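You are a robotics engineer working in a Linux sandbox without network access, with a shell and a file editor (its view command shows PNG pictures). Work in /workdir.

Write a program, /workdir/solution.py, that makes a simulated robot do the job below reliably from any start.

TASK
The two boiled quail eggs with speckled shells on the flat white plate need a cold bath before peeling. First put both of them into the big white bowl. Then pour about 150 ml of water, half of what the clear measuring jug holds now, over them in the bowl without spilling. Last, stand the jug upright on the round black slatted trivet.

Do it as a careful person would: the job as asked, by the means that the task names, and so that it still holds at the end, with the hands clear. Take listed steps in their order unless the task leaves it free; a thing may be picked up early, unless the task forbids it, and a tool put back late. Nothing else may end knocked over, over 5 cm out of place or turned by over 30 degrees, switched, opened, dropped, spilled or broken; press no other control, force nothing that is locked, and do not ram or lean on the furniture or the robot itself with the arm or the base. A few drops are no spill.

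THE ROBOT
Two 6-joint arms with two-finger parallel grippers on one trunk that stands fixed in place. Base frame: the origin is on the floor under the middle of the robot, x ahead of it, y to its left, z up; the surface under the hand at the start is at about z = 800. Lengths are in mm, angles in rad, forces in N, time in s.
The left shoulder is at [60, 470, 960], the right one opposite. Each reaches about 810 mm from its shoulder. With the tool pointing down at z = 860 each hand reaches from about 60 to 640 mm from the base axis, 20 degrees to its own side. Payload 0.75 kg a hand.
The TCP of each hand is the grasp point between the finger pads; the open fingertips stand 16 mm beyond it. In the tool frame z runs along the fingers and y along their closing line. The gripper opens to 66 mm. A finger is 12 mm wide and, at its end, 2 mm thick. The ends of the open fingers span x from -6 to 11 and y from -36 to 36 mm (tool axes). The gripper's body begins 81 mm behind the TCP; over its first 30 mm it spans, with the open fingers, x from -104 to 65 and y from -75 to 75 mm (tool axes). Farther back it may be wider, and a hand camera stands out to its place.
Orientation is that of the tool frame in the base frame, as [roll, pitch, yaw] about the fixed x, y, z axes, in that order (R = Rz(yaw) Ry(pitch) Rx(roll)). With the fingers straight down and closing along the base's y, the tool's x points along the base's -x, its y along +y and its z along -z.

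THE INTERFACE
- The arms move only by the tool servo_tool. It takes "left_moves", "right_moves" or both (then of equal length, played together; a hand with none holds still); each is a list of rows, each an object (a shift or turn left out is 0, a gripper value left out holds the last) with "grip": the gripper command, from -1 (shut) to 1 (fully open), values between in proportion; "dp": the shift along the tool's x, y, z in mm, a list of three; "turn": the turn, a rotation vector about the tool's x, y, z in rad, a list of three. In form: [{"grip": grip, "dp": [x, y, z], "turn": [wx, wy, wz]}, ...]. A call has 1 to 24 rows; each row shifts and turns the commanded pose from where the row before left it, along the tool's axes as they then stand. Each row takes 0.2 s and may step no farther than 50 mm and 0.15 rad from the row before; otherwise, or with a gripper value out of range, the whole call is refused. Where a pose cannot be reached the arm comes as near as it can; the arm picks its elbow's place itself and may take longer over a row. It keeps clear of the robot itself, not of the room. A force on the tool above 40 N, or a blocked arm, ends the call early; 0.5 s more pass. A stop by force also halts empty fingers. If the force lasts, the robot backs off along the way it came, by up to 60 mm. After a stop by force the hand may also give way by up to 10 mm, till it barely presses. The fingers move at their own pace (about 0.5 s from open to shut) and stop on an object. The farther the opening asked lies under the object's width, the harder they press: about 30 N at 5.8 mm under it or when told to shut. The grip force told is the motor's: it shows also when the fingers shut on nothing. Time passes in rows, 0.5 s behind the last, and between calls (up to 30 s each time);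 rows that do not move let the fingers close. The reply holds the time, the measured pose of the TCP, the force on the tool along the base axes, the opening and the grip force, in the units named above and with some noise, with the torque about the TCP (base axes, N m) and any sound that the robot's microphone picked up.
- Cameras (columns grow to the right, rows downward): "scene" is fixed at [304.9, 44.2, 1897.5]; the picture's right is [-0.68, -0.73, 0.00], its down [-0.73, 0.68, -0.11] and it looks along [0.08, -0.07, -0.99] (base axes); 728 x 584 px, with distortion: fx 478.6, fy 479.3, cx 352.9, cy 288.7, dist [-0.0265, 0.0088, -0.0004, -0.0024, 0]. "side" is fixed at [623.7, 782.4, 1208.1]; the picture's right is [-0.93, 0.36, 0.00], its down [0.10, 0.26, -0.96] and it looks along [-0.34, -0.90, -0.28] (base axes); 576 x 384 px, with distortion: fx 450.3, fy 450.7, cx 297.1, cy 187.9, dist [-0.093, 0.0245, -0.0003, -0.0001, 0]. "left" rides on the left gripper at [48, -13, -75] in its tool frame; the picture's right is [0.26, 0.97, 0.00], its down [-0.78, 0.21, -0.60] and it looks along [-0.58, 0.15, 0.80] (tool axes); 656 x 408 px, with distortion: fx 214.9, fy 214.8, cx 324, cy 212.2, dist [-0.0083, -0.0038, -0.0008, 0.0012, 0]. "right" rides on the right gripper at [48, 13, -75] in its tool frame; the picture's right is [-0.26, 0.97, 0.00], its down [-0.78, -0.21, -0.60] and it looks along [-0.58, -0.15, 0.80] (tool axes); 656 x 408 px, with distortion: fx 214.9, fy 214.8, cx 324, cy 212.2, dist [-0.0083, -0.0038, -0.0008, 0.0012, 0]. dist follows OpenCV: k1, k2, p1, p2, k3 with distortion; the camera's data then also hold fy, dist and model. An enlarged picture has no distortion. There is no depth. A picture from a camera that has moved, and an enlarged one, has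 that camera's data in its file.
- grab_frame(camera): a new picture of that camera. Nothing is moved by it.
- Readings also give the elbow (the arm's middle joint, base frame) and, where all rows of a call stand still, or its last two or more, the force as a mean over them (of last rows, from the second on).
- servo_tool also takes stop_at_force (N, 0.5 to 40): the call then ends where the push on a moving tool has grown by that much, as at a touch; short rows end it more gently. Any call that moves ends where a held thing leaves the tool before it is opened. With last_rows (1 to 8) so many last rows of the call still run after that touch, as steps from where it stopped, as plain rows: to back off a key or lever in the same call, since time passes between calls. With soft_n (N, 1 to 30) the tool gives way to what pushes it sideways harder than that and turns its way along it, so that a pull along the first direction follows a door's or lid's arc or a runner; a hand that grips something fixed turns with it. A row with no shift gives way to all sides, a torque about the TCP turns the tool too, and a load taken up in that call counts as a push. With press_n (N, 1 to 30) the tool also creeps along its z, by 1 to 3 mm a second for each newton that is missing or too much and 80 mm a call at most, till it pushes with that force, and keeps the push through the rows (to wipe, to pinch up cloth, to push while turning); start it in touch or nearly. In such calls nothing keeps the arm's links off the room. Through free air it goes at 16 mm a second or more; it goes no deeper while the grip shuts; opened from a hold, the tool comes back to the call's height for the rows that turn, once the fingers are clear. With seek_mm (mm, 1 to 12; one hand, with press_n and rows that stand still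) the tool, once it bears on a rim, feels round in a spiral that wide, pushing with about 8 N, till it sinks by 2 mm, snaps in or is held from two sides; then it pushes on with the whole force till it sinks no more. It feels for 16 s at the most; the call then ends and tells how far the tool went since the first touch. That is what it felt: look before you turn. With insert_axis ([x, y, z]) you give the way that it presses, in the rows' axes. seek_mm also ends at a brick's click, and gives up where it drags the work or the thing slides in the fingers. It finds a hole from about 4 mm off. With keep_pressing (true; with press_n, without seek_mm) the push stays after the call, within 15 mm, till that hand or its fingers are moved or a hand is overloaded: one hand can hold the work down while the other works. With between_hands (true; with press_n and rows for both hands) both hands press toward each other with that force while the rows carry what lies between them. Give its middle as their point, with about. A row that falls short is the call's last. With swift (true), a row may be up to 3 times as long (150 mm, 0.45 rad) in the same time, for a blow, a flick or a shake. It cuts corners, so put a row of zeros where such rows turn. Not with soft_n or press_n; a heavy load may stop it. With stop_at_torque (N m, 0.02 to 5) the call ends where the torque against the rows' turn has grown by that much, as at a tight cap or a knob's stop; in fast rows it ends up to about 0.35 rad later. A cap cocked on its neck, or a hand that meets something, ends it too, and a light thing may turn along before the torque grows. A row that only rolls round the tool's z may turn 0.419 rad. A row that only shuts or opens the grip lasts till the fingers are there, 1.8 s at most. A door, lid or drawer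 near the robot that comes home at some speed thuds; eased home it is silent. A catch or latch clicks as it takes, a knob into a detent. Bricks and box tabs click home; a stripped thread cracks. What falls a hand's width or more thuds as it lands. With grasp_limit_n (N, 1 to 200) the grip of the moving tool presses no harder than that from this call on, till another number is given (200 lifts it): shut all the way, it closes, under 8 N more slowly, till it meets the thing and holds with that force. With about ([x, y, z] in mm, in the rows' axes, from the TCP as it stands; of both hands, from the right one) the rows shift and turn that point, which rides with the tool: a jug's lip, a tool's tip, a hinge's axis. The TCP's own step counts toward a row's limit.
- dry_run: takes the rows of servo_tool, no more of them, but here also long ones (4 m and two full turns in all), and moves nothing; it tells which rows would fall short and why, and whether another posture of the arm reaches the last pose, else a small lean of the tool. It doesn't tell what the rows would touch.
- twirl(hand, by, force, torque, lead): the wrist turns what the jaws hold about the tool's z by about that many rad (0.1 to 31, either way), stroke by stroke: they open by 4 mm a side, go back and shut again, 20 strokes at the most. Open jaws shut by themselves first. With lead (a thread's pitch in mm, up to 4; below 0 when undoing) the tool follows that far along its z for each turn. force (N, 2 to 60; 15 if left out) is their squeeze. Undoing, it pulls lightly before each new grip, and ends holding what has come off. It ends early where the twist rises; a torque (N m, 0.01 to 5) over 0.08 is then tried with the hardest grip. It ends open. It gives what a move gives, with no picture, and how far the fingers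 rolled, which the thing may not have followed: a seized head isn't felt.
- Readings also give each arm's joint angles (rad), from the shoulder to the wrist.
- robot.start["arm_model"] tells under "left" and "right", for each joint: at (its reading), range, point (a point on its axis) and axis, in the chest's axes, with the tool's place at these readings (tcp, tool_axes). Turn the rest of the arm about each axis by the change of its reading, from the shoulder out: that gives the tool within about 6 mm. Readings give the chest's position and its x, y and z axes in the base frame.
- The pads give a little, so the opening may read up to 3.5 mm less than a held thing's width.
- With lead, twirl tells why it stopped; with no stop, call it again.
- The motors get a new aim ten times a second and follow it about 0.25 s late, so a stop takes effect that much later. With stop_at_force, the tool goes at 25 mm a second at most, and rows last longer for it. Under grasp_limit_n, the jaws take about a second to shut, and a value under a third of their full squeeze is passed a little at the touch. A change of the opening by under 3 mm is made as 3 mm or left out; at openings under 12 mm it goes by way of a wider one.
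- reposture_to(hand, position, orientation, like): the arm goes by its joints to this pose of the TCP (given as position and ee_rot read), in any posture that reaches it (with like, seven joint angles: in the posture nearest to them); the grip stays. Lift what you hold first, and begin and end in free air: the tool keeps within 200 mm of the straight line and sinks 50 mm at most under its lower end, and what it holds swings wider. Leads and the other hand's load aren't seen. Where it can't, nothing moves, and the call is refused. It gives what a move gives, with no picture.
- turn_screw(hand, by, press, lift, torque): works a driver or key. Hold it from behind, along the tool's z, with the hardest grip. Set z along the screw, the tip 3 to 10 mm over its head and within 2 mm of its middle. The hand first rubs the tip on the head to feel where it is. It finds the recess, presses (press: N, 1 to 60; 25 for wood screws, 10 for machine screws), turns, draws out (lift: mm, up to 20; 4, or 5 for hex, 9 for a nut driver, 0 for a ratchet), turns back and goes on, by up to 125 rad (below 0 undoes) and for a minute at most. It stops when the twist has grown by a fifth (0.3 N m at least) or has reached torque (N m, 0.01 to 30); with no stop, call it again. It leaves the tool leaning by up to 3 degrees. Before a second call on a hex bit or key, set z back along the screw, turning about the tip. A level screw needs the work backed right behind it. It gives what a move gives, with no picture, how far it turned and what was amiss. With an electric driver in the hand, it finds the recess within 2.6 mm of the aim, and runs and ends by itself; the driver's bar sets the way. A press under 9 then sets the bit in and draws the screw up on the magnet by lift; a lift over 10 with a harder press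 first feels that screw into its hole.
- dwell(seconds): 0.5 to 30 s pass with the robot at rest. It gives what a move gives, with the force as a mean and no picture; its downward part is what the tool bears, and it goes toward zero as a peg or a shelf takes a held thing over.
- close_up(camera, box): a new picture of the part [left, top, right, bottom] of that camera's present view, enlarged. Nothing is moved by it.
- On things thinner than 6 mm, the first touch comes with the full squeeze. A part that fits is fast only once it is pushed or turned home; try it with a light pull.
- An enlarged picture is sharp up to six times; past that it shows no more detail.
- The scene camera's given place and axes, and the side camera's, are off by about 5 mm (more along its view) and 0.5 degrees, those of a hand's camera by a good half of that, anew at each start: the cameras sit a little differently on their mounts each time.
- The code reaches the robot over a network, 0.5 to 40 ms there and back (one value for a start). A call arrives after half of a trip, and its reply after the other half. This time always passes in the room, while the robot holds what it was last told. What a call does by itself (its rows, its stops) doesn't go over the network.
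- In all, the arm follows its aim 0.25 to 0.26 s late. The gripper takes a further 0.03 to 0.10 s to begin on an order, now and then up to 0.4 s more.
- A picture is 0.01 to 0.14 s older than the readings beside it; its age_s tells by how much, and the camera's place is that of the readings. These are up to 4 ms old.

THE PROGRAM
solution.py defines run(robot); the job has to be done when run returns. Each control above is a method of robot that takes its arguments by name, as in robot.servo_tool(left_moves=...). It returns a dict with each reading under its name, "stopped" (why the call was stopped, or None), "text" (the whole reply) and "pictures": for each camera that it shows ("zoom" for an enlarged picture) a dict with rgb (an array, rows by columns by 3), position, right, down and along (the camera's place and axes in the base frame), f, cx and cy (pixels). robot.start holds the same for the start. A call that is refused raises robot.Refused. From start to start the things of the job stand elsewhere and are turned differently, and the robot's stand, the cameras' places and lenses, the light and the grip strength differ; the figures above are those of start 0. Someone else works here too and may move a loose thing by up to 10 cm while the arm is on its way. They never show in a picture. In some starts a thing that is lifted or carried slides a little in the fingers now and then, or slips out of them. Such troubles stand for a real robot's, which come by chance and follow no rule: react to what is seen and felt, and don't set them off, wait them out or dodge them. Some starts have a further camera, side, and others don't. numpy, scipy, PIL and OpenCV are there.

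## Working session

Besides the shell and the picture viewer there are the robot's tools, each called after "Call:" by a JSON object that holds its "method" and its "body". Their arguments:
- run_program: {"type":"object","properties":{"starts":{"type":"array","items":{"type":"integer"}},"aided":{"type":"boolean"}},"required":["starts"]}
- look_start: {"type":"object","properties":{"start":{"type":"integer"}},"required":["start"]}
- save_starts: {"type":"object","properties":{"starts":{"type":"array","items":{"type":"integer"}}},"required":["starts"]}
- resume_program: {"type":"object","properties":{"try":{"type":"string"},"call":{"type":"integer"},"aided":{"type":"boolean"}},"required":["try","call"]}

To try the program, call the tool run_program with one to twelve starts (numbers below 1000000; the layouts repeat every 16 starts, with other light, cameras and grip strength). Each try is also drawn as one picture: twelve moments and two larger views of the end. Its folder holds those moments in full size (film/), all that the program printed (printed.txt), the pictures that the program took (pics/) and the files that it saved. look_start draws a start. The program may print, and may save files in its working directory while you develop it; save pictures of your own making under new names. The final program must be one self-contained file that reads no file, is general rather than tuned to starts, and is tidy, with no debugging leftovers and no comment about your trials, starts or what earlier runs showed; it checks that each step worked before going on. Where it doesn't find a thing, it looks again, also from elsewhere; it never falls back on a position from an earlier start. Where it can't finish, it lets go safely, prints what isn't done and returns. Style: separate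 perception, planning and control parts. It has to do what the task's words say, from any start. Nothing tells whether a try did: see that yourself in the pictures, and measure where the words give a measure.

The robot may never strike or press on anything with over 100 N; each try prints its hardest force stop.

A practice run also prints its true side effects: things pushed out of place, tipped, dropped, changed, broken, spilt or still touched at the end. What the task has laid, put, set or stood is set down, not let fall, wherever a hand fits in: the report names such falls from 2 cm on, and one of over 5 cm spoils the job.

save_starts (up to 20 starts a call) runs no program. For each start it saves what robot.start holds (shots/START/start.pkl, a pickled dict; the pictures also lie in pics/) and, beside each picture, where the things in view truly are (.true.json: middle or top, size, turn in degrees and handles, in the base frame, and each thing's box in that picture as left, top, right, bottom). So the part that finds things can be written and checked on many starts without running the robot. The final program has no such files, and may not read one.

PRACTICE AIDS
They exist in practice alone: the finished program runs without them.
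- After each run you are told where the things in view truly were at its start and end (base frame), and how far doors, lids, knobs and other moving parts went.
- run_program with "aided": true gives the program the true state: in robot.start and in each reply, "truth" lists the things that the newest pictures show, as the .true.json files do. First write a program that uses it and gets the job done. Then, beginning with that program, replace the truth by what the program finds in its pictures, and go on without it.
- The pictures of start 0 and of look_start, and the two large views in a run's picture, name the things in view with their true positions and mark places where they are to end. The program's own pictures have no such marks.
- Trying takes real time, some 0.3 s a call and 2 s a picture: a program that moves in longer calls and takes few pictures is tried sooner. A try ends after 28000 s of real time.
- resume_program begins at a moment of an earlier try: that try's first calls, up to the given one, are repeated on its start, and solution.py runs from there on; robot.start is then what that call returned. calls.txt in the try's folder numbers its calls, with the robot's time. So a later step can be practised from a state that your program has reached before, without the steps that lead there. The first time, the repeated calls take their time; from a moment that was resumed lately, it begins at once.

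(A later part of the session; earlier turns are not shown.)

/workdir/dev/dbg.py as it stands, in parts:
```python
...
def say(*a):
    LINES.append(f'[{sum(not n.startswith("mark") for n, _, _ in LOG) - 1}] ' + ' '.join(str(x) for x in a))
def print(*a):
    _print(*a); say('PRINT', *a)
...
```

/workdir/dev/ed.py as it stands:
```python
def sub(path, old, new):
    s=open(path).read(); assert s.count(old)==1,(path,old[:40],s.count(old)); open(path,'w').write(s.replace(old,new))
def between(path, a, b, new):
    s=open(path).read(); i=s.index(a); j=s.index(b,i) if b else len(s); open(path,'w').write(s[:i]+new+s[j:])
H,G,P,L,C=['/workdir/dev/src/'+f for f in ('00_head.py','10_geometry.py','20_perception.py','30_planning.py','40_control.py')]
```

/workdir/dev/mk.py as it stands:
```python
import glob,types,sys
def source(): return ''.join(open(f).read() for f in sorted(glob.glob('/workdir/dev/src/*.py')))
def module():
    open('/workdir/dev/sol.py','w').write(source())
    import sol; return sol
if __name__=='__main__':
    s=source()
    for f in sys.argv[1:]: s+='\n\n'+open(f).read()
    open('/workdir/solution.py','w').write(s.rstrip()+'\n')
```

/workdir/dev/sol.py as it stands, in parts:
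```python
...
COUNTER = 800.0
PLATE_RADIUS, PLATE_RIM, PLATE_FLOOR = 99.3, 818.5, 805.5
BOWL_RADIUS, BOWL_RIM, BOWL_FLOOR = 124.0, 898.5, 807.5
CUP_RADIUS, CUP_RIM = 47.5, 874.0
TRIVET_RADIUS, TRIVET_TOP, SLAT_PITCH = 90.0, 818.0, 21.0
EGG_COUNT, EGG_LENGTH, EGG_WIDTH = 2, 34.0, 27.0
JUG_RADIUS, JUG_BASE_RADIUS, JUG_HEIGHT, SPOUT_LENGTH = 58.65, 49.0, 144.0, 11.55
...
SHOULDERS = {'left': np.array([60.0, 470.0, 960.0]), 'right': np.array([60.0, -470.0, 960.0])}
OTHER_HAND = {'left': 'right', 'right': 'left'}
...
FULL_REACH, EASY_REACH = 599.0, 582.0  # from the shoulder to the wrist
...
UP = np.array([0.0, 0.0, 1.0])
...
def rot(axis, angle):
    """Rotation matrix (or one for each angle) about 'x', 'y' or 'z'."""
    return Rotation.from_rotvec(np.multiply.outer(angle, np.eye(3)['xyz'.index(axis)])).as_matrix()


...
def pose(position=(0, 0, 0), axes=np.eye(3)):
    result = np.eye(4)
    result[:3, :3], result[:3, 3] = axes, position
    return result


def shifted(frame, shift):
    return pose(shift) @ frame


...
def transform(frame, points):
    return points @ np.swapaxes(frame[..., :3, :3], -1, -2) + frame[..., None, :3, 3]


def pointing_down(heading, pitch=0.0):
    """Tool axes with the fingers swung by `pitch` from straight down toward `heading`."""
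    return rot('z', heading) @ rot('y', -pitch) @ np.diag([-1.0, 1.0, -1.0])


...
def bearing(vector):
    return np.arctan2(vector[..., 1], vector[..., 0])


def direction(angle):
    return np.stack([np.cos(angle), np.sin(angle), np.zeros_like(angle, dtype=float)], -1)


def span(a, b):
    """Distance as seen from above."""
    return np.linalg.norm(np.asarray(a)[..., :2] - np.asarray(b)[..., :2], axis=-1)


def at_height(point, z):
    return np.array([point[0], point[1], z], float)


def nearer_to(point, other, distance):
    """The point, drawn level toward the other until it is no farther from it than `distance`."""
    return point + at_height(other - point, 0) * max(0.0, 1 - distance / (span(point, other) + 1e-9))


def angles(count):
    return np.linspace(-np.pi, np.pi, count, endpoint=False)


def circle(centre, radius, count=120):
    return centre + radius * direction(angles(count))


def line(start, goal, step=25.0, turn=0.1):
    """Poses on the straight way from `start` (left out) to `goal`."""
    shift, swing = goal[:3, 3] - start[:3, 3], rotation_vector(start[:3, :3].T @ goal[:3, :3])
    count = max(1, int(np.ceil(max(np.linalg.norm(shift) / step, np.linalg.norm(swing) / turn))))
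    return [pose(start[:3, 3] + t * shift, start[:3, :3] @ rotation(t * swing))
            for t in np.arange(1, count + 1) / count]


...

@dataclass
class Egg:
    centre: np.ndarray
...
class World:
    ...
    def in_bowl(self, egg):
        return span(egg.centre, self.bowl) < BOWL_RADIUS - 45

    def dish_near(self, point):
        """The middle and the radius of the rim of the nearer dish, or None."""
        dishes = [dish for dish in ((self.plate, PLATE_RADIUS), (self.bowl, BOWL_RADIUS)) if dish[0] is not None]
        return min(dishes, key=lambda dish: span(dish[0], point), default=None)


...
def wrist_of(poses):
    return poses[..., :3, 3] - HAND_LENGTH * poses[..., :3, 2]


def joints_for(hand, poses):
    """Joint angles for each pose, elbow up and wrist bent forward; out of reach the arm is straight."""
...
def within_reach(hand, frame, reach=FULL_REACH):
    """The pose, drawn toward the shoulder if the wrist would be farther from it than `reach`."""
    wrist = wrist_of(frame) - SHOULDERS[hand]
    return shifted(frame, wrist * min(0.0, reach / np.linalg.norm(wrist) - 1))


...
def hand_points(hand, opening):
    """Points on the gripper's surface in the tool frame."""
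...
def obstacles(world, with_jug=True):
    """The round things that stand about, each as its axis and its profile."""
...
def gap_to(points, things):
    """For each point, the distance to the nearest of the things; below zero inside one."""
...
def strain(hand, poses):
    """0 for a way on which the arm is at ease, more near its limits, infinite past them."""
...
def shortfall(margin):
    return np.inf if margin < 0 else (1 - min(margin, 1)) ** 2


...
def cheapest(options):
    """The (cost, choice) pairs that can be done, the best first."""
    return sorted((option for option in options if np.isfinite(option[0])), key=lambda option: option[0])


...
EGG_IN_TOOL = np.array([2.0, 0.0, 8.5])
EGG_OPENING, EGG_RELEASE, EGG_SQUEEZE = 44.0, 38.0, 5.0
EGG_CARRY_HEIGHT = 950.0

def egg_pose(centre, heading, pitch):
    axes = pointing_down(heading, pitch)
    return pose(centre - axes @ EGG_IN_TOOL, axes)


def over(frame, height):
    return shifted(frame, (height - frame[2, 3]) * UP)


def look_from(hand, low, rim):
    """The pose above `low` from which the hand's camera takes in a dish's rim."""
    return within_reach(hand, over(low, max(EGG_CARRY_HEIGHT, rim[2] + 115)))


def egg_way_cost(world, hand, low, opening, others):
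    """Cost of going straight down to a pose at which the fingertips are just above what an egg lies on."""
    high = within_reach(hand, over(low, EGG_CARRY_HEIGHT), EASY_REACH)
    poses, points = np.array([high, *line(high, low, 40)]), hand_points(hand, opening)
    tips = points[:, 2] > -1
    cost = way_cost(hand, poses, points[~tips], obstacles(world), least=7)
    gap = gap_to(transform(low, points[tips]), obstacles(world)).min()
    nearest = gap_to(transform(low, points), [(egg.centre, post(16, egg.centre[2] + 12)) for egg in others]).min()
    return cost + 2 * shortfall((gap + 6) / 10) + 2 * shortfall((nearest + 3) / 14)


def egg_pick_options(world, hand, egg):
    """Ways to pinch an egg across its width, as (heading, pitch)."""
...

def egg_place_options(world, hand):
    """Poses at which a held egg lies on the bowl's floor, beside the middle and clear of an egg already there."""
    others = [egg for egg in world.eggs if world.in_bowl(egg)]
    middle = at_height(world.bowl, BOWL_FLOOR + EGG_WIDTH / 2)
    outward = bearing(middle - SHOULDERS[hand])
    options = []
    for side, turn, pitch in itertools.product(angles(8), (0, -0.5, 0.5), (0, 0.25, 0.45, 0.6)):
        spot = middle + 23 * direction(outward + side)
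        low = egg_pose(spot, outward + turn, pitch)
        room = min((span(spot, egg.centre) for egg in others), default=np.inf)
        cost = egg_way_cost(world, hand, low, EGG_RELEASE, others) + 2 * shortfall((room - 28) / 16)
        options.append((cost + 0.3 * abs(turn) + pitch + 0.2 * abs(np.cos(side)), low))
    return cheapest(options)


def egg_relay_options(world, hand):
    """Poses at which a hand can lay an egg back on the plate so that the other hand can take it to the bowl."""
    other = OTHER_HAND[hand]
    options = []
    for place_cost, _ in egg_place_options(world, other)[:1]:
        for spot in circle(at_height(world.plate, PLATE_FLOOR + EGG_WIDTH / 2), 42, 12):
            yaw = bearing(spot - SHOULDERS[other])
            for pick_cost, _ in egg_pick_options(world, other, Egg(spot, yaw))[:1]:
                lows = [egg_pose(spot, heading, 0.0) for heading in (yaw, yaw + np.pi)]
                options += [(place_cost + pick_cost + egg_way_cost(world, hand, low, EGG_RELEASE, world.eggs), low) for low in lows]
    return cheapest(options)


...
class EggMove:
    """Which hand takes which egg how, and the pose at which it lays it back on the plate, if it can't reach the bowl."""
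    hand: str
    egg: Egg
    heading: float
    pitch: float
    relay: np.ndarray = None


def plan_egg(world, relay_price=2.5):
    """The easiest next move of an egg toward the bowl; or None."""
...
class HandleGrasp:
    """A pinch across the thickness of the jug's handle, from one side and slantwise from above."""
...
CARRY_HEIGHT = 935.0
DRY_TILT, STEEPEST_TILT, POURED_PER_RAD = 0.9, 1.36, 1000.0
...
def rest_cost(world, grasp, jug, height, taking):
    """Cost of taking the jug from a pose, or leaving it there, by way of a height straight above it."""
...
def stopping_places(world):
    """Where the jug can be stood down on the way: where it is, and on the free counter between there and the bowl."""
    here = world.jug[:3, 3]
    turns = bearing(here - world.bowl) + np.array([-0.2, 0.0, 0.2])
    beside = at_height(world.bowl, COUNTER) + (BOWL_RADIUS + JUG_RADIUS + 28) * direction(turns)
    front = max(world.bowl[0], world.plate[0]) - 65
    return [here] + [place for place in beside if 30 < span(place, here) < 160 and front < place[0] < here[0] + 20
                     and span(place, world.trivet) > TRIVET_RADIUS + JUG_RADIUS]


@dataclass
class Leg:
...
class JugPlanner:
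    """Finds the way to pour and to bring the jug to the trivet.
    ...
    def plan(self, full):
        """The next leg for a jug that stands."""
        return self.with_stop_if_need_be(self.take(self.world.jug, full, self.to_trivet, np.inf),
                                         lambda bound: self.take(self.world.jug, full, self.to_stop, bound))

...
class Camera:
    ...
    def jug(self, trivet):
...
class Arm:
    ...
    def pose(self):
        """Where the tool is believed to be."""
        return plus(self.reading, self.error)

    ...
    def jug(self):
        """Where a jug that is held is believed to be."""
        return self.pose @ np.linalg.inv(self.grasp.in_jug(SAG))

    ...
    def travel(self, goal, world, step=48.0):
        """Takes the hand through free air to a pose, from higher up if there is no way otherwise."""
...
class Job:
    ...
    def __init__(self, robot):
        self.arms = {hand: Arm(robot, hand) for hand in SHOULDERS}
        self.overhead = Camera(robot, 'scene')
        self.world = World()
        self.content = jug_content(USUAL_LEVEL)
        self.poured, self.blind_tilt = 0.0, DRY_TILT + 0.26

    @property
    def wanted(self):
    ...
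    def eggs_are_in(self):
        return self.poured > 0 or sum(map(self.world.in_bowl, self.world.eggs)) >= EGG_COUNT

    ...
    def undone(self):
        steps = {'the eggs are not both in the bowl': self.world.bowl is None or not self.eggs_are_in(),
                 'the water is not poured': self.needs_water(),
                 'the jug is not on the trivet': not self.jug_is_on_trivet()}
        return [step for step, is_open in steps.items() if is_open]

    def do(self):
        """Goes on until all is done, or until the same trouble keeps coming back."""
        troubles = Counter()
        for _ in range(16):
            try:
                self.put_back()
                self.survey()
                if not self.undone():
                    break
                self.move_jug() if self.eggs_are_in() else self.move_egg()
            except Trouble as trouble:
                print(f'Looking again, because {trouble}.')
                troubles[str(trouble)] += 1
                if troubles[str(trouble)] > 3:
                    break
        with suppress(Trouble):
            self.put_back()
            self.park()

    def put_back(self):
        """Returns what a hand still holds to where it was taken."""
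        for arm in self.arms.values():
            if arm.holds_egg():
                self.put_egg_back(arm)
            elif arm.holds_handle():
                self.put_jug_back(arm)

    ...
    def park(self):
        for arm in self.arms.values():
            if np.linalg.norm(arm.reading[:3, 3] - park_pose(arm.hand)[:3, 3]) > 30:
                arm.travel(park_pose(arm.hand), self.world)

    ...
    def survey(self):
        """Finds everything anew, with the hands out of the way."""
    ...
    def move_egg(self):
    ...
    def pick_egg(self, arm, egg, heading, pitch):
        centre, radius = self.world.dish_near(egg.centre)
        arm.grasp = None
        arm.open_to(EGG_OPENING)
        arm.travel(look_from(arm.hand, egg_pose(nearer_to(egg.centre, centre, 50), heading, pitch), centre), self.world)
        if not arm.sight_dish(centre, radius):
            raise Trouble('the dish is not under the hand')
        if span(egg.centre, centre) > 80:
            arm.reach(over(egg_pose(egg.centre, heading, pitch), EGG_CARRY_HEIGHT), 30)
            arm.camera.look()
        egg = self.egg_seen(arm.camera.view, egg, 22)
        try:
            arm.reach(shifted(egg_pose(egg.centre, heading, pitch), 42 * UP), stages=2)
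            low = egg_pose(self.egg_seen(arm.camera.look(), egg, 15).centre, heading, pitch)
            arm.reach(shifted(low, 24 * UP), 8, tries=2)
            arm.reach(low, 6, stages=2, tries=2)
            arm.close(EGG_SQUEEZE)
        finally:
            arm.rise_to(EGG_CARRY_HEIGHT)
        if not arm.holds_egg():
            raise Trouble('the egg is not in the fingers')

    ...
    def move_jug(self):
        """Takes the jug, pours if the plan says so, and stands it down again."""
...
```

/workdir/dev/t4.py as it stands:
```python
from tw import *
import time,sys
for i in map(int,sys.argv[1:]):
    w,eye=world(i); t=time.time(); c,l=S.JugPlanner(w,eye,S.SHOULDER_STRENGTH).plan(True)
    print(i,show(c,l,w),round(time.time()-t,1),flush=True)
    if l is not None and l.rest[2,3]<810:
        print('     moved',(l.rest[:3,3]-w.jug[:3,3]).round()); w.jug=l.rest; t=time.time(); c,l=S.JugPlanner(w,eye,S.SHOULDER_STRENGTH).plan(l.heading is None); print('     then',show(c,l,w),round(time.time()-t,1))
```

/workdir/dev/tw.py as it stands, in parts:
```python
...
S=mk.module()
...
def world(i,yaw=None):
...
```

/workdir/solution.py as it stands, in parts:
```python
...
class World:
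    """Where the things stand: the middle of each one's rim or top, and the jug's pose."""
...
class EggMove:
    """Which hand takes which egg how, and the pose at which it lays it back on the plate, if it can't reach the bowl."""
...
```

```bash
cd /workdir/dev; cat > edit3.py <<'EOF'
from ed import *
between(C, "    def do(self):", "    def put_back(self):", '''    def do(self):
        """Goes on until all is done, or until the same trouble keeps coming back."""
        for _ in range(16):
            try:
                self.put_back()
                self.survey()
                if not self.undone():
                    break
                self.move_jug() if self.eggs_are_in() else self.move_egg()
            except Trouble as trouble:
                self.note(trouble)
            if max(self.troubles.values(), default=0) > 4:
                break
        with suppress(Trouble):
            self.put_back()
            self.park()

    def note(self, trouble):
        print(f'Looking again, because {trouble}.')
        self.troubles[str(trouble)] += 1

''')
sub(C, "        self.poured, self.blind_tilt = 0.0, DRY_TILT + 0.26\n", "        self.poured, self.blind_tilt = 0.0, DRY_TILT + 0.26\n        self.troubles = Counter()\n")
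s=open(C).read().replace("                print(f'Looking again, because {trouble}.')\n","                self.note(trouble)\n"); open(C,'w').write(s)
EOF
python edit3.py; timeout 560 python fake.py 7 7,lift 7,pourstall,trivet,shallow 4,bowl,jugbowl 4,latebowl,eggslip,jugslip 7,nobowl! 2 5 2>&1 | tail -120
```

```text
== 7 {}
   egg let go [382. -60. 823.] from bowl 23
   egg let go [358. -20. 823.] from bowl 23
   jug let go [ 598. -108.  818.] gap 0
Done, with about 151 ml in the bowl.
   calls 118 pics 60 water 151 held [False, False] 5 s
== 7 {'lift': 1}
   egg let go [382. -60. 823.] from bowl 23
   egg let go [358. -20. 823.] from bowl 23
   FAULT lift
Looking again, because the right arm was stopped.
   jug let go [ 339. -310.  800.] gap 0
   jug let go [ 598. -108.  818.] gap 0
Done, with about 151 ml in the bowl.
   calls 146 pics 67 water 151 held [False, False] 7 s
== 7 {'pourstall': 1, 'trivet': 1, 'shallow': 1}
   egg let go [382. -60. 823.] from bowl 23
   egg let go [358. -20. 823.] from bowl 23
   FAULT shallow
   jug let go [ 339. -310.  800.] gap 0
   FAULT pourstall
Looking again, because the right arm was stopped.
   FAULT trivet
Looking again, because something has been moved.
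   jug let go [ 569. -173.  818.] gap 0
Done, with about 151 ml in the bowl.
   calls 128 pics 67 water 151 held [False, False] 5 s
== 4 {'bowl': 1, 'jugbowl': 1}
   FAULT bowl
Looking again, because the dish is not under the hand.
   egg let go [433. -99. 823.] from bowl 23
Looking again, because no egg that is left can be found and reached.
Looking again, because no egg that is left can be found and reached.
Looking again, because no egg that is left can be found and reached.
Looking again, because no egg that is left can be found and reached.
Looking again, because no egg that is left can be found and reached.
Not done: the eggs are not both in the bowl; the water is not poured; the jug is not on the trivet
   calls 25 pics 36 water 0 held [False, False] 9 s
== 4 {'latebowl': 1, 'eggslip': 1, 'jugslip': 1}
   FAULT eggslip
Looking again, because the egg is not in the fingers.
   FAULT latebowl
Looking again, because the bowl has been moved.
   egg let go [433. -99. 823.] from bowl 23
Looking again, because no egg that is left can be found and reached.
Looking again, because no egg that is left can be found and reached.
Looking again, because no egg that is left can be found and reached.
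Looking again, because no egg that is left can be found and reached.
Looking again, because no egg that is left can be found and reached.
Not done: the eggs are not both in the bowl; the water is not poured; the jug is not on the trivet
   calls 38 pics 44 water 0 held [False, False] 10 s
== 7 {'nobowl': 'always'}
   FAULT nobowl
Looking again, because the dish is not under the hand.
   FAULT nobowl
Looking again, because the dish is not under the hand.
   FAULT nobowl
Looking again, because the dish is not under the hand.
   egg let go [379. 195. 821.] from bowl 235
   FAULT nobowl
Looking again, because the dish is not under the hand.
   FAULT nobowl
Looking again, because the dish is not under the hand.
   FAULT nobowl
Looking again, because the dish is not under the hand.
   egg let go [379. 195. 823.] from bowl 235
Not done: the eggs are not both in the bowl; the water is not poured; the jug is not on the trivet
   calls 52 pics 28 water 0 held [False, False] 3 s
== 2 {}
   egg let go [ 353. -124.  823.] from bowl 23
   egg let go [ 371. -163.  823.] from bowl 23
   jug let go [ 638. -173.  818.] gap 0
Done, with about 151 ml in the bowl.
   calls 116 pics 60 water 151 held [False, False] 4 s
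== 5 {}
   egg let go [353.  95. 823.] from bowl 23
   egg let go [372. 133. 823.] from bowl 23
   jug let go [ 359. -100.  800.] gap 0
   jug let go [659. 102. 818.] gap 0
Done, with about 151 ml in the bowl.
   calls 151 pics 73 water 151 held [False, False] 29 s
```

```bash
cd /workdir/dev; cat > t14.py <<'EOF'
"egg plans after a random move of the bowl or the plate"
from tw import *
import copy,sys,time
rng=np.random.default_rng(int(sys.argv[1]))
def free(w,name,p):
    R={'bowl':124,'plate':100,'trivet':90}
    if p[0]<min(w.bowl[0],w.plate[0])-155+R[name]*.8: return False
    oth=[(getattr(w,k),r) for k,r in R.items() if k!=name]+[(w.jug[:3,3],75)]+[(c,48) for c in w.cups]
    return all(S.span(p,q)>R[name]+r+5 for q,r in oth)
def eggs(w):
    out=[]
    for _ in range(4):
        if all(w.in_bowl(e) for e in w.eggs): return True,out
        m=S.plan_egg(w)
        if m is None: return False,out
        low=m.relay if m.relay is not None else S.egg_place_options(w,m.hand)[0][1]
        m.egg.centre=S.transform(low,S.EGG_IN_TOOL)[0]; m.egg.yaw=S.bearing(low[:3,0]); out.append(m.hand[0]+('R' if m.relay is not None else ''))
    return all(w.in_bowl(e) for e in w.eggs),out
bad=n=0
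for i in range(16):
    for name in ('bowl','plate'):
      for k in range(int(sys.argv[2])):
        w,eye=world(i)
        if len(w.eggs)<2: w.eggs=[S.Egg(S.at_height(w.plate,819)+d,rng.uniform(-3,3)) for d in ((40,20,0),(-30,-30,0))]
        for _ in range(200):
            d=rng.uniform(50,100)*S.direction(rng.uniform(-np.pi,np.pi))
            if free(w,name,getattr(w,name)+d): break
        else: continue
        setattr(w,name,getattr(w,name)+d)
        if name=='plate':
            for e in w.eggs: e.centre=e.centre+d
        ok,out=eggs(w); n+=1; bad+=not ok
        if not ok or any('R' in o for o in out): print(i,name,d[:2].round(),'bowl',w.bowl[:2].round(),'plate',w.plate[:2].round(),ok,out,flush=True)
print(bad,'of',n)
EOF
time python t14.py 1 2
```

```text
0 bowl [ 58. -30.] bowl [421. -86.] plate [380. 200.] False ['l']
2 plate [73. 57.] bowl [ 370. -140.] plate [453. 157.] False []
3 bowl [ 19. -78.] bowl [439. -68.] plate [430. 250.] False ['l']
6 bowl [ 36. -43.] bowl [ 406. -183.] plate [380. 100.] False ['r', 'lR', 'r']
6 bowl [  6. -63.] bowl [ 376. -203.] plate [380. 100.] False ['r', 'lR', 'r']
6 plate [51. 71.] bowl [ 370. -140.] plate [431. 171.] False []
6 plate [-78. -17.] bowl [ 370. -140.] plate [302.  83.] False ['r', 'r']
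8 bowl [-42. -36.] bowl [ 328. -176.] plate [380. 100.] True ['r', 'lR', 'r']
8 plate [-2. 67.] bowl [ 370. -140.] plate [378. 167.] True ['lR', 'r', 'lR', 'r']
10 bowl [-50. -17.] bowl [ 320. -157.] plate [380. 100.] False ['l', 'r']
10 bowl [-39. -46.] bowl [ 331. -186.] plate [380. 100.] False ['r', 'lR', 'r']
10 plate [56. 29.] bowl [ 370. -140.] plate [436. 129.] False ['lR', 'r', 'lR', 'r']
10 plate [-29.  57.] bowl [ 370. -140.] plate [351. 157.] False ['r', 'lR', 'r']
11 bowl [ -2. -60.] bowl [ 379. -134.] plate [380. 200.] False ['l']
14 bowl [ 78. -31.] bowl [448. -71.] plate [380. 200.] False ['l']
13 of 64
real	2m59.477s
user	2m55.525s
sys	0m0.090s
```

```bash
cd /workdir/dev; cat > edit4.py <<'EOF'
from ed import *
between(L, "def egg_pose(", "def over(", '''def egg_pose(centre, heading, pitch, spin=0.0):
    axes = pointing_down(heading, pitch) @ rot('z', spin)
    return pose(centre - axes @ EGG_IN_TOOL, axes)


''')
between(L, "def egg_place_options(", "def egg_relay_options(", '''def egg_place_options(world, hand):
    """Poses at which a held egg lies on the bowl's floor, beside the middle and clear of an egg already there.

    A bowl at the edge of the reach calls for a finer search, with the hand spun and the egg just above the floor.
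    """
    others = [egg for egg in world.eggs if world.in_bowl(egg)]
    middle = at_height(world.bowl, BOWL_FLOOR + EGG_WIDTH / 2)
    outward = bearing(middle - SHOULDERS[hand])

    def option(side, radius, turn, pitch, spin, gap):
        spot = middle + radius * direction(outward + side) + gap * UP
        low = egg_pose(spot, outward + turn, pitch, spin)
        cost = 2 * shortfall((min((span(spot, egg.centre) for egg in others), default=np.inf) - 28) / 16)
        if np.isfinite(cost + strain(hand, [low])):
            cost += egg_way_cost(world, hand, low, EGG_RELEASE, others)
        return cost + 0.3 * abs(turn) + pitch + 0.2 * abs(np.cos(side)) + 0.3 * abs(spin) + gap / 10, low

    plain = itertools.product(angles(8), [23], (0, -0.5, 0.5), (0, 0.25, 0.45, 0.6), [0], [0])
    fine = itertools.product(angles(12), (20, 34), [0], (0.25, 0.37, 0.48, 0.6), (0, -0.6, 0.6, -1.2, 1.2), (0, 8))
    options = cheapest(itertools.starmap(option, plain))
    return options if options and options[0][0] < 1.5 else cheapest([*options, *itertools.starmap(option, fine)])


''')
EOF
python edit4.py; cat > t15.py <<'EOF'
from tw import *
import time
for y in (-60,-100,-130,-150,-170,-190):
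    w,_=world(0); w.bowl=np.array([380.,y,898.5]); w.jug=None; w.cups=[]; w.eggs=[]; out=[]; t=time.time()
    for k in range(2):
        o=S.egg_place_options(w,'left')
        if not o: out.append('NONE'); break
        c,low=o[0]; e=S.transform(low,S.EGG_IN_TOOL)[0]; w.eggs.append(S.Egg(e,0)); out.append((round(c,2),(e-w.bowl*[1,1,0]).round(),round(np.arccos(-low[2,2]),2),len(o)))
    print(y,round(S.span(w.bowl,S.SHOULDERS['left'])),out,round(time.time()-t,1))
EOF
python t15.py
```

```text
-60 619 [(np.float64(0.0), array([-20., -12., 821.]), np.float64(0.0), 59), (np.float64(0.0), array([ 20.,  12., 821.]), np.float64(0.0), 31)] 0.3
-100 654 [(np.float64(0.0), array([-20., -11., 821.]), np.float64(0.0), 62), (np.float64(0.0), array([ 20.,  11., 821.]), np.float64(0.0), 34)] 0.2
-130 680 [(np.float64(0.0), array([-20., -11., 821.]), np.float64(0.0), 70), (np.float64(0.0), array([ 20.,  11., 821.]), np.float64(0.0), 43)] 0.1
-150 698 [(np.float64(0.0), array([-20., -11., 821.]), np.float64(0.0), 84), (np.float64(0.0), array([ 20.,  11., 821.]), np.float64(0.0), 52)] 0.1
-170 716 [(np.float64(0.0), array([-21., -10., 821.]), np.float64(0.0), 93), (np.float64(0.0), array([ 21.,  10., 821.]), np.float64(0.0), 58)] 0.0
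-190 733 [(np.float64(0.0), array([-21., -10., 821.]), np.float64(0.0), 96), (np.float64(0.0), array([ 21.,  10., 821.]), np.float64(0.0), 60)] 0.0
```

```bash
cd /workdir/dev; python - <<'EOF'
from ed import *
sub(L,'''        if np.isfinite(cost + strain(hand, [low])):
            cost += egg_way_cost(world, hand, low, EGG_RELEASE, others)
''','''        cost += egg_way_cost(world, hand, low, EGG_RELEASE, others) if np.isfinite(cost) else 0
''')
sub(L,'''    high = within_reach(hand, over(low, EGG_CARRY_HEIGHT), EASY_REACH)
''','''    if not np.isfinite(strain(hand, [low])):
        return np.inf
    high = within_reach(hand, over(low, EGG_CARRY_HEIGHT), EASY_REACH)
''')
EOF
python t15.py
```

```text
-60 619 [(np.float64(1.11), array([ 12., -20., 821.]), np.float64(0.45), 28), (np.float64(2.01), array([ -0.,  20., 821.]), np.float64(0.25), 89)] 1.4
-100 654 [(np.float64(1.43), array([ 10., -17., 821.]), np.float64(0.48), 120), (np.float64(2.54), array([  0.,  20., 821.]), np.float64(0.25), 27)] 2.6
-130 680 [(np.float64(2.6), array([ 11., -20., 821.]), np.float64(0.6), 6), 'NONE'] 1.9
-150 698 ['NONE'] 0.7
-170 716 ['NONE'] 0.4
-190 733 ['NONE'] 0.3
```

```bash
cd /workdir/dev; python - <<'EOF'
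from ed import *
sub(L,"fine = itertools.product(angles(12), (20, 34), [0], (0.25, 0.37, 0.48, 0.6), (0, -0.6, 0.6, -1.2, 1.2), (0, 8))",
"fine = itertools.product(angles(12), (22, 44), [0], (0.2, 0.3, 0.4, 0.5, 0.6), (0, -0.7, 0.7, -1.4, 1.4), (6, 15))")
EOF
python t15.py
```

```text
-60 619 [(np.float64(1.11), array([ 12., -20., 821.]), np.float64(0.45), 28), (np.float64(1.87), array([ -0.,  22., 827.]), np.float64(0.2), 174)] 1.7
-100 654 [(np.float64(1.56), array([ 11., -20., 821.]), np.float64(0.45), 126), (np.float64(2.52), array([  6.,  22., 821.]), np.float64(0.25), 32)] 2.9
-130 680 [(np.float64(2.6), array([ 11., -20., 821.]), np.float64(0.6), 12), (np.float64(6.8), array([ 19.,  10., 836.]), np.float64(0.5), 1)] 2.2
-150 698 ['NONE'] 0.7
-170 716 ['NONE'] 0.4
-190 733 ['NONE'] 0.3
```

```bash
cd /workdir/dev; cat > t16.py <<'EOF'
from tw import *
from sol import *
np.set_printoptions(precision=2,suppress=True,linewidth=200)
w,_=world(0); w.bowl=np.array([380.,-150,898.5]); w.jug=None; w.cups=[]; w.eggs=[]
middle=at_height(w.bowl,821); out=bearing(middle-SHOULDERS['left'])
for r,pitch,spin,gap in [(-44,.4,1.4,15),(-44,.4,-1.4,15),(-44,.4,0,15),(-22,.5,1.4,15),(-22,.5,-1.4,15),(-22,.5,0,15),(0,.6,0,15),(0,.6,1.57,15),(-60,.3,1.57,15),(-60,.3,1.57,22),(0,.6,3.14,15)]:
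    low=egg_pose(middle+r*direction(out)+gap*UP,out,pitch,spin); high=within_reach('left',over(low,950),582)
    poses=np.array([high,*line(high,low,40)]); pts=hand_points('left',38); tips=pts[:,2]>-1
    g=gap_to(transform(poses,pts[~tips]),obstacles(w)); k=np.unravel_index(g.argmin(),g.shape)
    print(r,pitch,spin,gap,'reach',np.linalg.norm(wrist_of(low)-SHOULDERS['left']).round(),'q',joints_for('left',low),'strain',round(strain('left',poses),1),'gap',g.min().round(),k[0],pts[~tips][k[1]])
EOF
python t16.py
```

```text
-44 0.4 1.4 15 reach 577.0 q [-1.1   0.95  0.82  0.    0.98  1.4 ] strain 0.6 gap -8.0 3 [ 29. -46. -40.]
-44 0.4 -1.4 15 reach 577.0 q [-1.09  0.95  0.82 -0.    0.98 -1.4 ] strain 0.6 gap -8.0 3 [ 29.  46. -40.]
-44 0.4 0 15 reach 579.0 q [-1.09  0.96  0.8   0.    0.98 -0.  ] strain 0.6 gap 1.0 3 [ 58.  -1. -71.]
-22 0.5 1.4 15 reach 579.0 q [-1.1   0.98  0.79  0.    0.87  1.4 ] strain 0.6 gap -2.0 3 [ 20.   -56.25 -81.  ]
-22 0.5 -1.4 15 reach 579.0 q [-1.09  0.98  0.79 -0.    0.87 -1.4 ] strain 0.6 gap -2.0 3 [ 20.    56.25 -81.  ]
-22 0.5 0 15 reach 581.0 q [-1.09  0.98  0.78 -0.    0.88  0.  ] strain 0.6 gap -3.0 3 [ 66.  -1. -84.]
0 0.6 0 15 reach 584.0 q [-1.09  1.02  0.74 -0.    0.78  0.  ] strain 0.6 gap 1.0 3 [ 66. -25. -84.]
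0 0.6 1.57 15 reach 582.0 q [-1.1   1.01  0.76  0.    0.77  1.57] strain 0.6 gap -8.0 3 [-20. -75. -81.]
-60 0.3 1.57 15 reach 581.0 q [-1.1   0.96  0.77  0.    1.11  1.57] strain 0.6 gap -9.0 3 [ 21. -39. -20.]
-60 0.3 1.57 22 reach 582.0 q [-1.1   0.95  0.76  0.    1.13  1.57] strain 0.6 gap -6.0 3 [ 21. -39. -20.]
0 0.6 3.14 15 reach 580.0 q [-1.09  1.    0.78  0.    0.76  3.14] strain inf gap 5.0 3 [ -58.  -22. -116.]
```

```bash
cd /workdir/dev; cat > edit5.py <<'EOF'
from ed import *
sub(L,"fine = itertools.product(angles(12), (22, 44), [0], (0.2, 0.3, 0.4, 0.5, 0.6), (0, -0.7, 0.7, -1.4, 1.4), (6, 15))",
"fine = itertools.product(angles(12), (20, 32), [0], (0.15, 0.25, 0.35, 0.45, 0.55), (0, -0.7, 0.7), (0, 7))")
between(L, "def look_from(", "def egg_way_cost(", '''def look_from(hand, low, rim):
    """The pose, above `low` or nearer to a dish, from which the hand's camera takes in the dish's rim."""
    place = at_height(nearer_to(low[:3, 3], rim, 50), max(EGG_CARRY_HEIGHT, rim[2] + 115))
    return within_reach(hand, pose(place, low[:3, :3]), EASY_REACH + 8)


''')
between(L, "def egg_relay_options(", "@dataclass\nclass EggMove", '''def relay_spots(world):
    """Where an egg can lie on the way, as (price, centre): on the plate or, if need be, on the counter beside it."""
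    beside = circle(at_height(world.plate, COUNTER + EGG_WIDTH / 2), PLATE_RADIUS + 48, 24)
    return ([(0.0, spot) for spot in circle(at_height(world.plate, PLATE_FLOOR + EGG_WIDTH / 2), 42, 12)]
            + [(2.0, spot) for spot in beside if world.is_free(spot, 40)])


def egg_relay_options(world, hand):
    """Poses at which a hand can lay an egg down so that the other hand can take it to the bowl."""
    other = OTHER_HAND[hand]
    options = []
    for place_cost, _ in egg_place_options(world, other)[:1]:
        for price, spot in relay_spots(world):
            yaw = bearing(spot - SHOULDERS[other])
            for pick_cost, _ in egg_pick_options(world, other, Egg(spot, yaw))[:1]:
                for low in (egg_pose(spot, heading, 0.0) for heading in (yaw, yaw + np.pi)):
                    cost = egg_way_cost(world, hand, low, EGG_RELEASE, world.eggs)
                    options.append((price + place_cost + pick_cost + cost, low))
    return cheapest(options)


''')
sub(L, '"""Which hand takes which egg how, and the pose at which it lays it back on the plate, if it can\'t reach the bowl."""', '"""Which hand takes which egg how and, if it can\'t reach the bowl, where it leaves the egg for the other hand."""')
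sub(G, "    def dish_near(self, point):", '''    def is_free(self, point, room):
        """Whether a place on the counter has that much room to its front edge and to all things but the jug."""
        things = [(self.bowl, BOWL_RADIUS), (self.plate, PLATE_RADIUS), (self.trivet, TRIVET_RADIUS)]
        things += [(cup, CUP_RADIUS) for cup in self.cups]
        front = max(self.bowl[0], self.plate[0]) - BOWL_RADIUS
        return point[0] > front + room and all(span(point, middle) > radius + room for middle, radius in things)

    def dish_near(self, point):''')
between(L, "    front = max(world.bowl[0], world.plate[0]) - 65", "@dataclass\nclass Leg", '''    return [here] + [place for place in beside
                     if 30 < span(place, here) < 160 and place[0] < here[0] + 20 and world.is_free(place, JUG_RADIUS)]


''')
sub(C, "arm.travel(look_from(arm.hand, egg_pose(nearer_to(egg.centre, centre, 50), heading, pitch), centre), self.world)", "arm.travel(look_from(arm.hand, egg_pose(egg.centre, heading, pitch), centre), self.world)")
sub('t14.py', "        if len(w.eggs)<2: w.eggs=[S.Egg(S.at_height(w.plate,819)+d,rng.uniform(-3,3)) for d in ((40,20,0),(-30,-30,0))]", "        a=rng.uniform(-3,3); w.eggs=[S.Egg(S.at_height(w.plate,819)+rng.uniform(30,56)*S.direction(b),rng.uniform(-3,3)) for b in (a,a+rng.uniform(1.8,4.4))]")
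sub('t14.py', "for _ in range(4):", "for _ in range(6):")
sub('t14.py', "'R' if m.relay is not None else ''", "('C' if low[2,3]<825 else 'R') if m.relay is not None else ''")
sub('t14.py', "any('R' in o for o in out)", "any(len(o)>1 for o in out)")
EOF
python edit5.py; (time python t14.py 1 2) > a.txt 2>&1 & sleep 3; (time python t14.py 2 2) > b.txt 2>&1; wait; cat a.txt b.txt
```

```text
2 bowl [ 46. -37.] bowl [ 416. -177.] plate [380. 100.] True ['r', 'lR', 'r']
2 plate [73. 57.] bowl [ 370. -140.] plate [453. 157.] False []
2 plate [ 68. -10.] bowl [ 370. -140.] plate [448.  90.] True ['lR', 'r', 'lR', 'r']
6 bowl [71. 19.] bowl [ 441. -121.] plate [380. 100.] True ['r', 'lR', 'r']
6 plate [-35.  84.] bowl [ 370. -140.] plate [345. 184.] True ['lR', 'r', 'lR', 'r']
6 plate [31. 62.] bowl [ 370. -140.] plate [411. 162.] True ['lR', 'r', 'lR', 'r']
8 bowl [-53. -58.] bowl [ 317. -198.] plate [380. 100.] True ['r', 'lR', 'r']
8 bowl [ 42. -50.] bowl [ 412. -190.] plate [380. 100.] True ['r', 'lR', 'r']
8 plate [-27.  77.] bowl [ 370. -140.] plate [353. 177.] True ['r', 'lR', 'r']
10 plate [74. 20.] bowl [ 370. -140.] plate [454. 120.] True ['r', 'lR', 'r']
10 plate [86. -9.] bowl [ 370. -140.] plate [466.  91.] True ['lR', 'r', 'lR', 'r']
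11 bowl [-32. -68.] bowl [ 349. -142.] plate [380. 200.] True ['l', 'lC', 'r']
1 of 64

real	3m6.275s
user	2m54.054s
sys	0m0.082s
2 plate [62. 39.] bowl [ 370. -140.] plate [442. 139.] True ['lR', 'r', 'lR', 'r']
6 bowl [ 29. -72.] bowl [ 399. -212.] plate [380. 100.] True ['r', 'lR', 'r']
6 plate [-11.  92.] bowl [ 370. -140.] plate [369. 192.] True ['lC', 'r', 'lC', 'r']
8 bowl [ 35. -94.] bowl [ 405. -234.] plate [380. 100.] True ['r', 'lR', 'r']
8 bowl [-26. -74.] bowl [ 344. -214.] plate [380. 100.] True ['r', 'lR', 'r']
8 plate [ 63. -10.] bowl [ 370. -140.] plate [443.  90.] True ['r', 'lR', 'r']
8 plate [-28.  52.] bowl [ 370. -140.] plate [352. 152.] True ['lR', 'r', 'lR', 'r']
10 bowl [96.  9.] bowl [ 466. -131.] plate [380. 100.] True ['r', 'lR', 'r']
10 bowl [85. 23.] bowl [ 455. -117.] plate [380. 100.] True ['r', 'lR', 'r']
10 plate [77. 58.] bowl [ 370. -140.] plate [457. 158.] False []
10 plate [ 90. -12.] bowl [ 370. -140.] plate [470.  88.] True ['lR', 'r', 'lR', 'r']
11 bowl [-40. -65.] bowl [ 341. -139.] plate [380. 200.] True ['l', 'lC', 'r']
1 of 64

real	3m6.792s
user	2m55.512s
sys	0m0.087s
```

```bash
cd /workdir/dev; python - <<'EOF'
from ed import *
sub(G,"front = max(self.bowl[0], self.plate[0]) - BOWL_RADIUS","front = (self.bowl[0] + self.plate[0]) / 2 - BOWL_RADIUS + 3")
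sub(L,"beside = circle(at_height(world.plate, COUNTER + EGG_WIDTH / 2), PLATE_RADIUS + 48, 24)","beside = [spot for gap in (48, 85) for spot in circle(at_height(world.plate, COUNTER + EGG_WIDTH / 2), PLATE_RADIUS + gap, 24)]")
EOF
cat > t17.py <<'EOF'
from tw import *
import time
w,_=world(2); d=np.array([73,57,0]); w.plate=w.plate+d
for e in w.eggs: e.centre=e.centre+d
t=time.time(); m=S.plan_egg(w); print(m.hand, m.relay[:3,3], time.time()-t)
EOF
python t17.py; python t4.py 1 5 13 2>&1 | cut -c1-200
```

```text
left [347.87604637  51.09255133 822.        ] 2.692797899246216
1 cost 5.53 right side 1 pitch 0.87 skew 0.0 flip False pour None restyaw 0 off 339 h 935.0 26.3
     moved [-41.  73.   0.]
     then cost 2.05 left side -1 pitch 0.87 skew 0.0 flip False pour -15 restyaw 70 off 0 h 873.0 1.6
5 cost 6.82 right side -1 pitch 0.87 skew 0.0 flip False pour 135 restyaw 30 off 362 h 935.0 24.9
     moved [ 3. 60.  0.]
     then cost 2.01 left side -1 pitch 1.08 skew 0.0 flip False pour None restyaw 0 off 0 h 935.0 1.5
13 cost 5.08 right side 1 pitch 0.87 skew 0.0 flip False pour None restyaw 0 off 384 h 935.0 25.1
     moved [ 7. 98.  0.]
     then cost 1.82 left side -1 pitch 0.87 skew 0.0 flip False pour -15 restyaw 30 off 0 h 873.0 0.7
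```

```bash
cd /workdir/dev; cat > t18.py <<'EOF'
"jug plans after a random move of the bowl, the jug or the trivet"
from tw import *
import copy,sys,time
rng=np.random.default_rng(int(sys.argv[1]))
R={'bowl':124,'plate':100,'trivet':90,'jug':60}
def at(w,k): return w.jug[:3,3] if k=='jug' else getattr(w,k)
def free(w,name,p):
    if p[0]<w.bowl[0]-155+R[name]*.9: return False
    oth=[(at(w,k),r) for k,r in R.items() if k!=name]+[(c,48) for c in w.cups]
    if name=='jug' and not all(S.span(p-85*w.jug[:3,0],q)>r+20 for q,r in oth): return False
    if name!='jug': oth.append((w.jug[:3,3]-85*w.jug[:3,0],20))
    return all(S.span(p,q)>R[name]+r+10 for q,r in oth)
bad=n=0
for i in map(int,sys.argv[2:]):
    for name in ('bowl','jug','trivet'):
        w,eye=world(i)
        for _ in range(200):
            d=rng.uniform(50,100)*S.direction(rng.uniform(-np.pi,np.pi))
            if free(w,name,at(w,name)+d): break
        else: continue
        setattr(w,name,S.shifted(w.jug,d) if name=='jug' else at(w,name)+d)
        full=True; out=[]; t=time.time()
        for _ in range(3):
            c,l=S.JugPlanner(w,eye,S.SHOULDER_STRENGTH).plan(full)
            if l is None: out.append('NONE'); break
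            out.append(f'{l.grasp.hand[0]}{c:.1f}'); full=full and l.heading is None; w.jug=l.rest
            if l.rest[2,3]>810: break
        print(i,name,d[:2].round(),out,round(time.time()-t),flush=True)
EOF
(timeout 500 python t18.py 1 0 1 2 3 4 5 6 7 > a.txt 2>&1 &) ; sleep 3; timeout 500 python t18.py 2 8 9 10 11 12 13 14 15 > b.txt 2>&1; sleep 5; cat a.txt b.txt
```

```text
0 bowl [ 58. -30.] ['r3.8'] 8
0 jug [ 77. -49.] ['r2.1'] 0
0 trivet [85. 21.] ['r6.1', 'r2.6'] 6
1 bowl [-41. -45.] ['NONE'] 0
1 jug [-8. 64.] ['NONE'] 0
1 trivet [ 80. -57.] ['r5.4', 'l1.9'] 26
2 bowl [ 36. -43.] ['r2.7'] 1
2 jug [44. 32.] ['r1.1'] 1
2 trivet [  6. -63.] ['r2.4'] 1
3 bowl [-42. -36.] ['r2.0'] 1
3 jug [-61. -40.] ['r0.9'] 2
3 trivet [61. 54.] ['r6.1', 'r3.2'] 33
4 bowl [-27. -46.] ['r1.5'] 1
4 jug [61. 20.] ['r1.6'] 2
4 trivet [78. -0.] ['r1.5'] 1
5 bowl [-39. -46.] ['r8.5', 'l4.3'] 20
5 jug [-64. -25.] ['r6.1', 'l2.4'] 12
5 trivet [-47. -26.] ['r3.6'] 5
6 bowl [ 10. -90.] ['r1.4'] 1
6 jug [-29.  57.] ['r1.8'] 4
6 trivet [-61. -62.] ['r1.3'] 5
7 jug [47. 32.] ['NONE'] 0
7 trivet [-32. -85.] ['r1.1'] 2
8 bowl [ 19. -60.] ['r1.1'] 3
8 jug [11. 79.] ['r1.1'] 2
8 trivet [-56. -20.] ['r1.1'] 4
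9 bowl [-27. -64.] ['r2.6'] 1
9 jug [-15.  93.] ['r7.0', 'r2.6'] 16
9 trivet [25. 69.] ['r5.9', 'l1.6'] 17
10 bowl [ 68. -46.] ['r1.6'] 2
10 jug [ 45. -72.] ['r1.1'] 2
10 trivet [-16. -74.] ['r1.5'] 2
11 bowl [ 15. -50.] ['r3.3'] 6
11 jug [ 15. -48.] ['r1.7'] 3
11 trivet [-24.  45.] ['r3.0'] 4
12 bowl [-21. -49.] ['r3.5'] 2
12 jug [  2. -54.] ['r2.3'] 1
12 trivet [ 61. -53.] ['r3.0'] 1
13 bowl [87. 26.] ['l8.4'] 14
13 jug [ 74. -50.] ['r6.7', 'l2.6'] 14
13 trivet [78. 61.] ['r6.2', 'l3.0'] 25
14 bowl [ 52. -63.] ['r1.0'] 2
14 jug [-73. -44.] ['NONE'] 0
14 trivet [62. 39.] ['r2.7'] 1
15 bowl [-33. -48.] ['r0.9'] 2
15 jug [59. 41.] ['r0.7'] 2
15 trivet [ -3. -99.] ['r0.6'] 3
```

```bash
cd /workdir/dev; cat > t19.py <<'EOF'
from tw import *
from sol import *
np.set_printoptions(precision=2,suppress=True,linewidth=200)
for i,name,d in [(1,'bowl',(-41,-45,0)),(1,'jug',(-8,64,0)),(7,'jug',(47,32,0)),(14,'jug',(-73,-44,0))]:
    w,eye=world(i); d=np.array(d,float); setattr(w,name,shifted(w.jug,d) if name=='jug' else getattr(w,name)+d)
    h=transform(w.jug,np.array([-94.6,0,88]))[0]
    print(i,name,'jug',w.jug[:3,3].round(),'handle',h.round(),'dir',np.degrees(bearing(-w.jug[:3,0])).round(),'bowl',w.bowl.round(),'handle-bowl',span(h,w.bowl).round(),'cups',[span(h,c).round() for c in w.cups])
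    res=[]
    for ch in itertools.product(SHOULDERS,(-1,1),(0.3,0.45,0.6,0.72,0.87,1.08),(0,-.12,.12,-.3,.3),(False,True)):
        g=HandleGrasp(*ch); c=rest_cost(w,g,w.jug,CARRY_HEIGHT,True)
        if np.isfinite(c): res.append((round(c,1),ch))
    print('   ',len(res),sorted(res,key=lambda r:r[0]+abs(r[1][2]-.98)*3+abs(r[1][3])*6)[:5])
EOF
python t19.py
```

```text
1 bowl jug [ 366. -119.  800.] handle [322. -36. 888.] dir 118.0 bowl [329. 115. 898.] handle-bowl 151.0 cups [np.float64(233.0), np.float64(365.0)]
    0 []
1 jug jug [358. -55. 800.] handle [314.  28. 888.] dir 118.0 bowl [370. 160. 898.] handle-bowl 143.0 cups [np.float64(274.0), np.float64(403.0)]
    0 []
7 jug jug [ 386. -278.  800.] handle [ 369. -185.  888.] dir 100.0 bowl [370. -40. 898.] handle-bowl 145.0 cups [np.float64(224.0), np.float64(349.0)]
    0 []
14 jug jug [ 273. -332.  800.] handle [ 204. -396.  888.] dir -137.0 bowl [370. -40. 898.] handle-bowl 393.0 cups [np.float64(331.0), np.float64(451.0)]
    0 []
```

```bash
cd /workdir/dev; cat > force_relay.py <<'EOF'
_plan_egg = plan_egg; _forced = []
def plan_egg(world):
    if not _forced and world.plate[1] < 130:
        _forced.append(1)
        on_counter = int(world.jug[1, 3] / 10) % 3 != 0
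        picks = [(c, EggMove('left', e, *p)) for e in world.eggs for c, p in egg_pick_options(world, 'left', e)[:1]]
        move = cheapest(picks)[0][1]
        rest = replace(world, eggs=[e for e in world.eggs if e is not move.egg])
        lows = [low for c, low in egg_relay_options(rest, 'left') if (low[2, 3] < 825) == on_counter]
        if lows:
            say('FORCED RELAY', lows[0][:3, 3].round())
            return replace(move, relay=lows[0])
    return _plan_egg(world)
EOF
timeout 300 python fake.py 4,bowl,jugbowl 4,latebowl,eggslip,jugslip 2 2>&1 | tail -40; python mk.py dbg.py force_relay.py; python - <<'EOF'
import sys; sys.path.insert(0,'/workdir'); sys.path.insert(0,'/workdir/dev')
import solution as D
from tw import *
for i in (2,6,8,10):
    w,_=world(i); w=D.World(**vars(w)); D._forced.clear()
    if len(w.eggs)<2: continue
    m=D.plan_egg(w); print(i,m.hand,None if m.relay is None else m.relay[:3,3])
EOF
```

```text
== 4 {'bowl': 1, 'jugbowl': 1}
   FAULT bowl
Looking again, because the dish is not under the hand.
   egg let go [ 438. -107.  823.] from bowl 32
   egg let go [429. -62. 830.] from bowl 20
   FAULT jugbowl
Looking again, because the bowl is not to be seen where it was.
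Looking again, because the jug has to be taken in another way.
   jug let go [ 328. -334.  800.] gap 0
Looking again, because the jug cannot be reached or brought to its place.
Looking again, because the jug cannot be reached or brought to its place.
Looking again, because the jug cannot be reached or brought to its place.
Looking again, because the jug cannot be reached or brought to its place.
Looking again, because the jug cannot be reached or brought to its place.
Not done: the water is not poured; the jug is not on the trivet
   calls 80 pics 55 water 0 held [False, False] 89 s
== 4 {'latebowl': 1, 'eggslip': 1, 'jugslip': 1}
   FAULT eggslip
Looking again, because the egg is not in the fingers.
   FAULT latebowl
Looking again, because the bowl has been moved.
   egg let go [ 438. -107.  823.] from bowl 32
   egg let go [429. -62. 830.] from bowl 20
   FAULT jugslip
Looking again, because the jug has slipped out.
   jug let go [ 621. -143.  818.] gap 0
Done, with about 151 ml in the bowl.
   calls 149 pics 77 water 151 held [False, False] 7 s
== 2 {}
   egg let go [ 353. -124.  823.] from bowl 23
   egg let go [ 393. -139.  823.] from bowl 23
   jug let go [ 638. -173.  818.] gap 0
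Done, with about 151 ml in the bowl.
   calls 116 pics 60 water 151 held [False, False] 5 s
2 left [344.54  80.78 827.5 ]
6 right None
8 left [338.88 101.8  827.5 ]
10 left [338.88 101.8  827.5 ]
```

```bash
cd /workdir/dev; sed -i 's/on_counter = .*/on_counter = int(world.eggs[0].centre[0]) % 4 != 0/' force_relay.py; python mk.py dbg.py force_relay.py; python - <<'EOF'
import sys; sys.path.insert(0,'/workdir'); sys.path.insert(0,'/workdir/dev')
import solution as D
from tw import *
for i in (2,6,8,10):
    w,_=world(i); w=D.World(**vars(w)); D._forced.clear()
    print([e.centre for e in w.eggs])
    if len(w.eggs)<2: continue
    m=D.plan_egg(w); print(i,m.hand,None if m.relay is None else m.relay[:3,3])
EOF
```

```text
[array([407.,  80., 819.]), array([343., 127., 819.])]
2 right None
[array([434.,  87., 819.]), array([352., 136., 819.]), array([794., 577., 979.]), array([776., 648., 985.]), array([785., 620., 975.]), array([803., 610., 993.])]
6 right None
[array([422., 126., 819.]), array([372., 114., 819.])]
8 right None
[array([363.,  50., 819.]), array([381., 140., 819.]), array([794., 577., 979.]), array([776., 647., 985.]), array([786., 620., 975.])]
10 left [338.88 101.8  827.5 ]
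```

```bash
cd /workdir/dev; cat > force_relay.py <<'EOF'
_plan_egg = plan_egg; _forced = []
def plan_egg(world):
    if not _forced and world.plate[1] < 130:
        _forced.append(1)
        picks = [(c, EggMove('left', e, *p)) for e in world.eggs for c, p in egg_pick_options(world, 'left', e)[:1]]
        move = cheapest(picks)[0][1]
        a = 0.7 + 0.3 * (int(world.eggs[0].centre[0]) % 4)
        spot = at_height(world.plate, COUNTER + EGG_WIDTH / 2) + 147 * direction(a)
        low = egg_pose(spot, bearing(spot - SHOULDERS['left']), 0.0)
        if world.is_free(spot, 40) and np.isfinite(egg_way_cost(world, 'left', low, EGG_RELEASE, [])):
            say('FORCED RELAY', low[:3, 3].round())
            return replace(move, relay=low)
    return _plan_egg(world)
EOF
python mk.py dbg.py force_relay.py; python - <<'EOF'
import sys; sys.path.insert(0,'/workdir'); sys.path.insert(0,'/workdir/dev')
import solution as D
from tw import *
for i in (2,6,8,10):
    w,_=world(i); w=D.World(**vars(w)); D._forced.clear(); w.eggs=w.eggs[:2]
    m=D.plan_egg(w); print(i,m.hand,None if m.relay is None else m.relay[:3,3])
EOF
```

```text
2 left [377.34 245.78 822.  ]
6 left [421.01 240.57 822.  ]
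8 left [421.01 240.57 822.  ]
10 left [377.34 245.78 822.  ]
```

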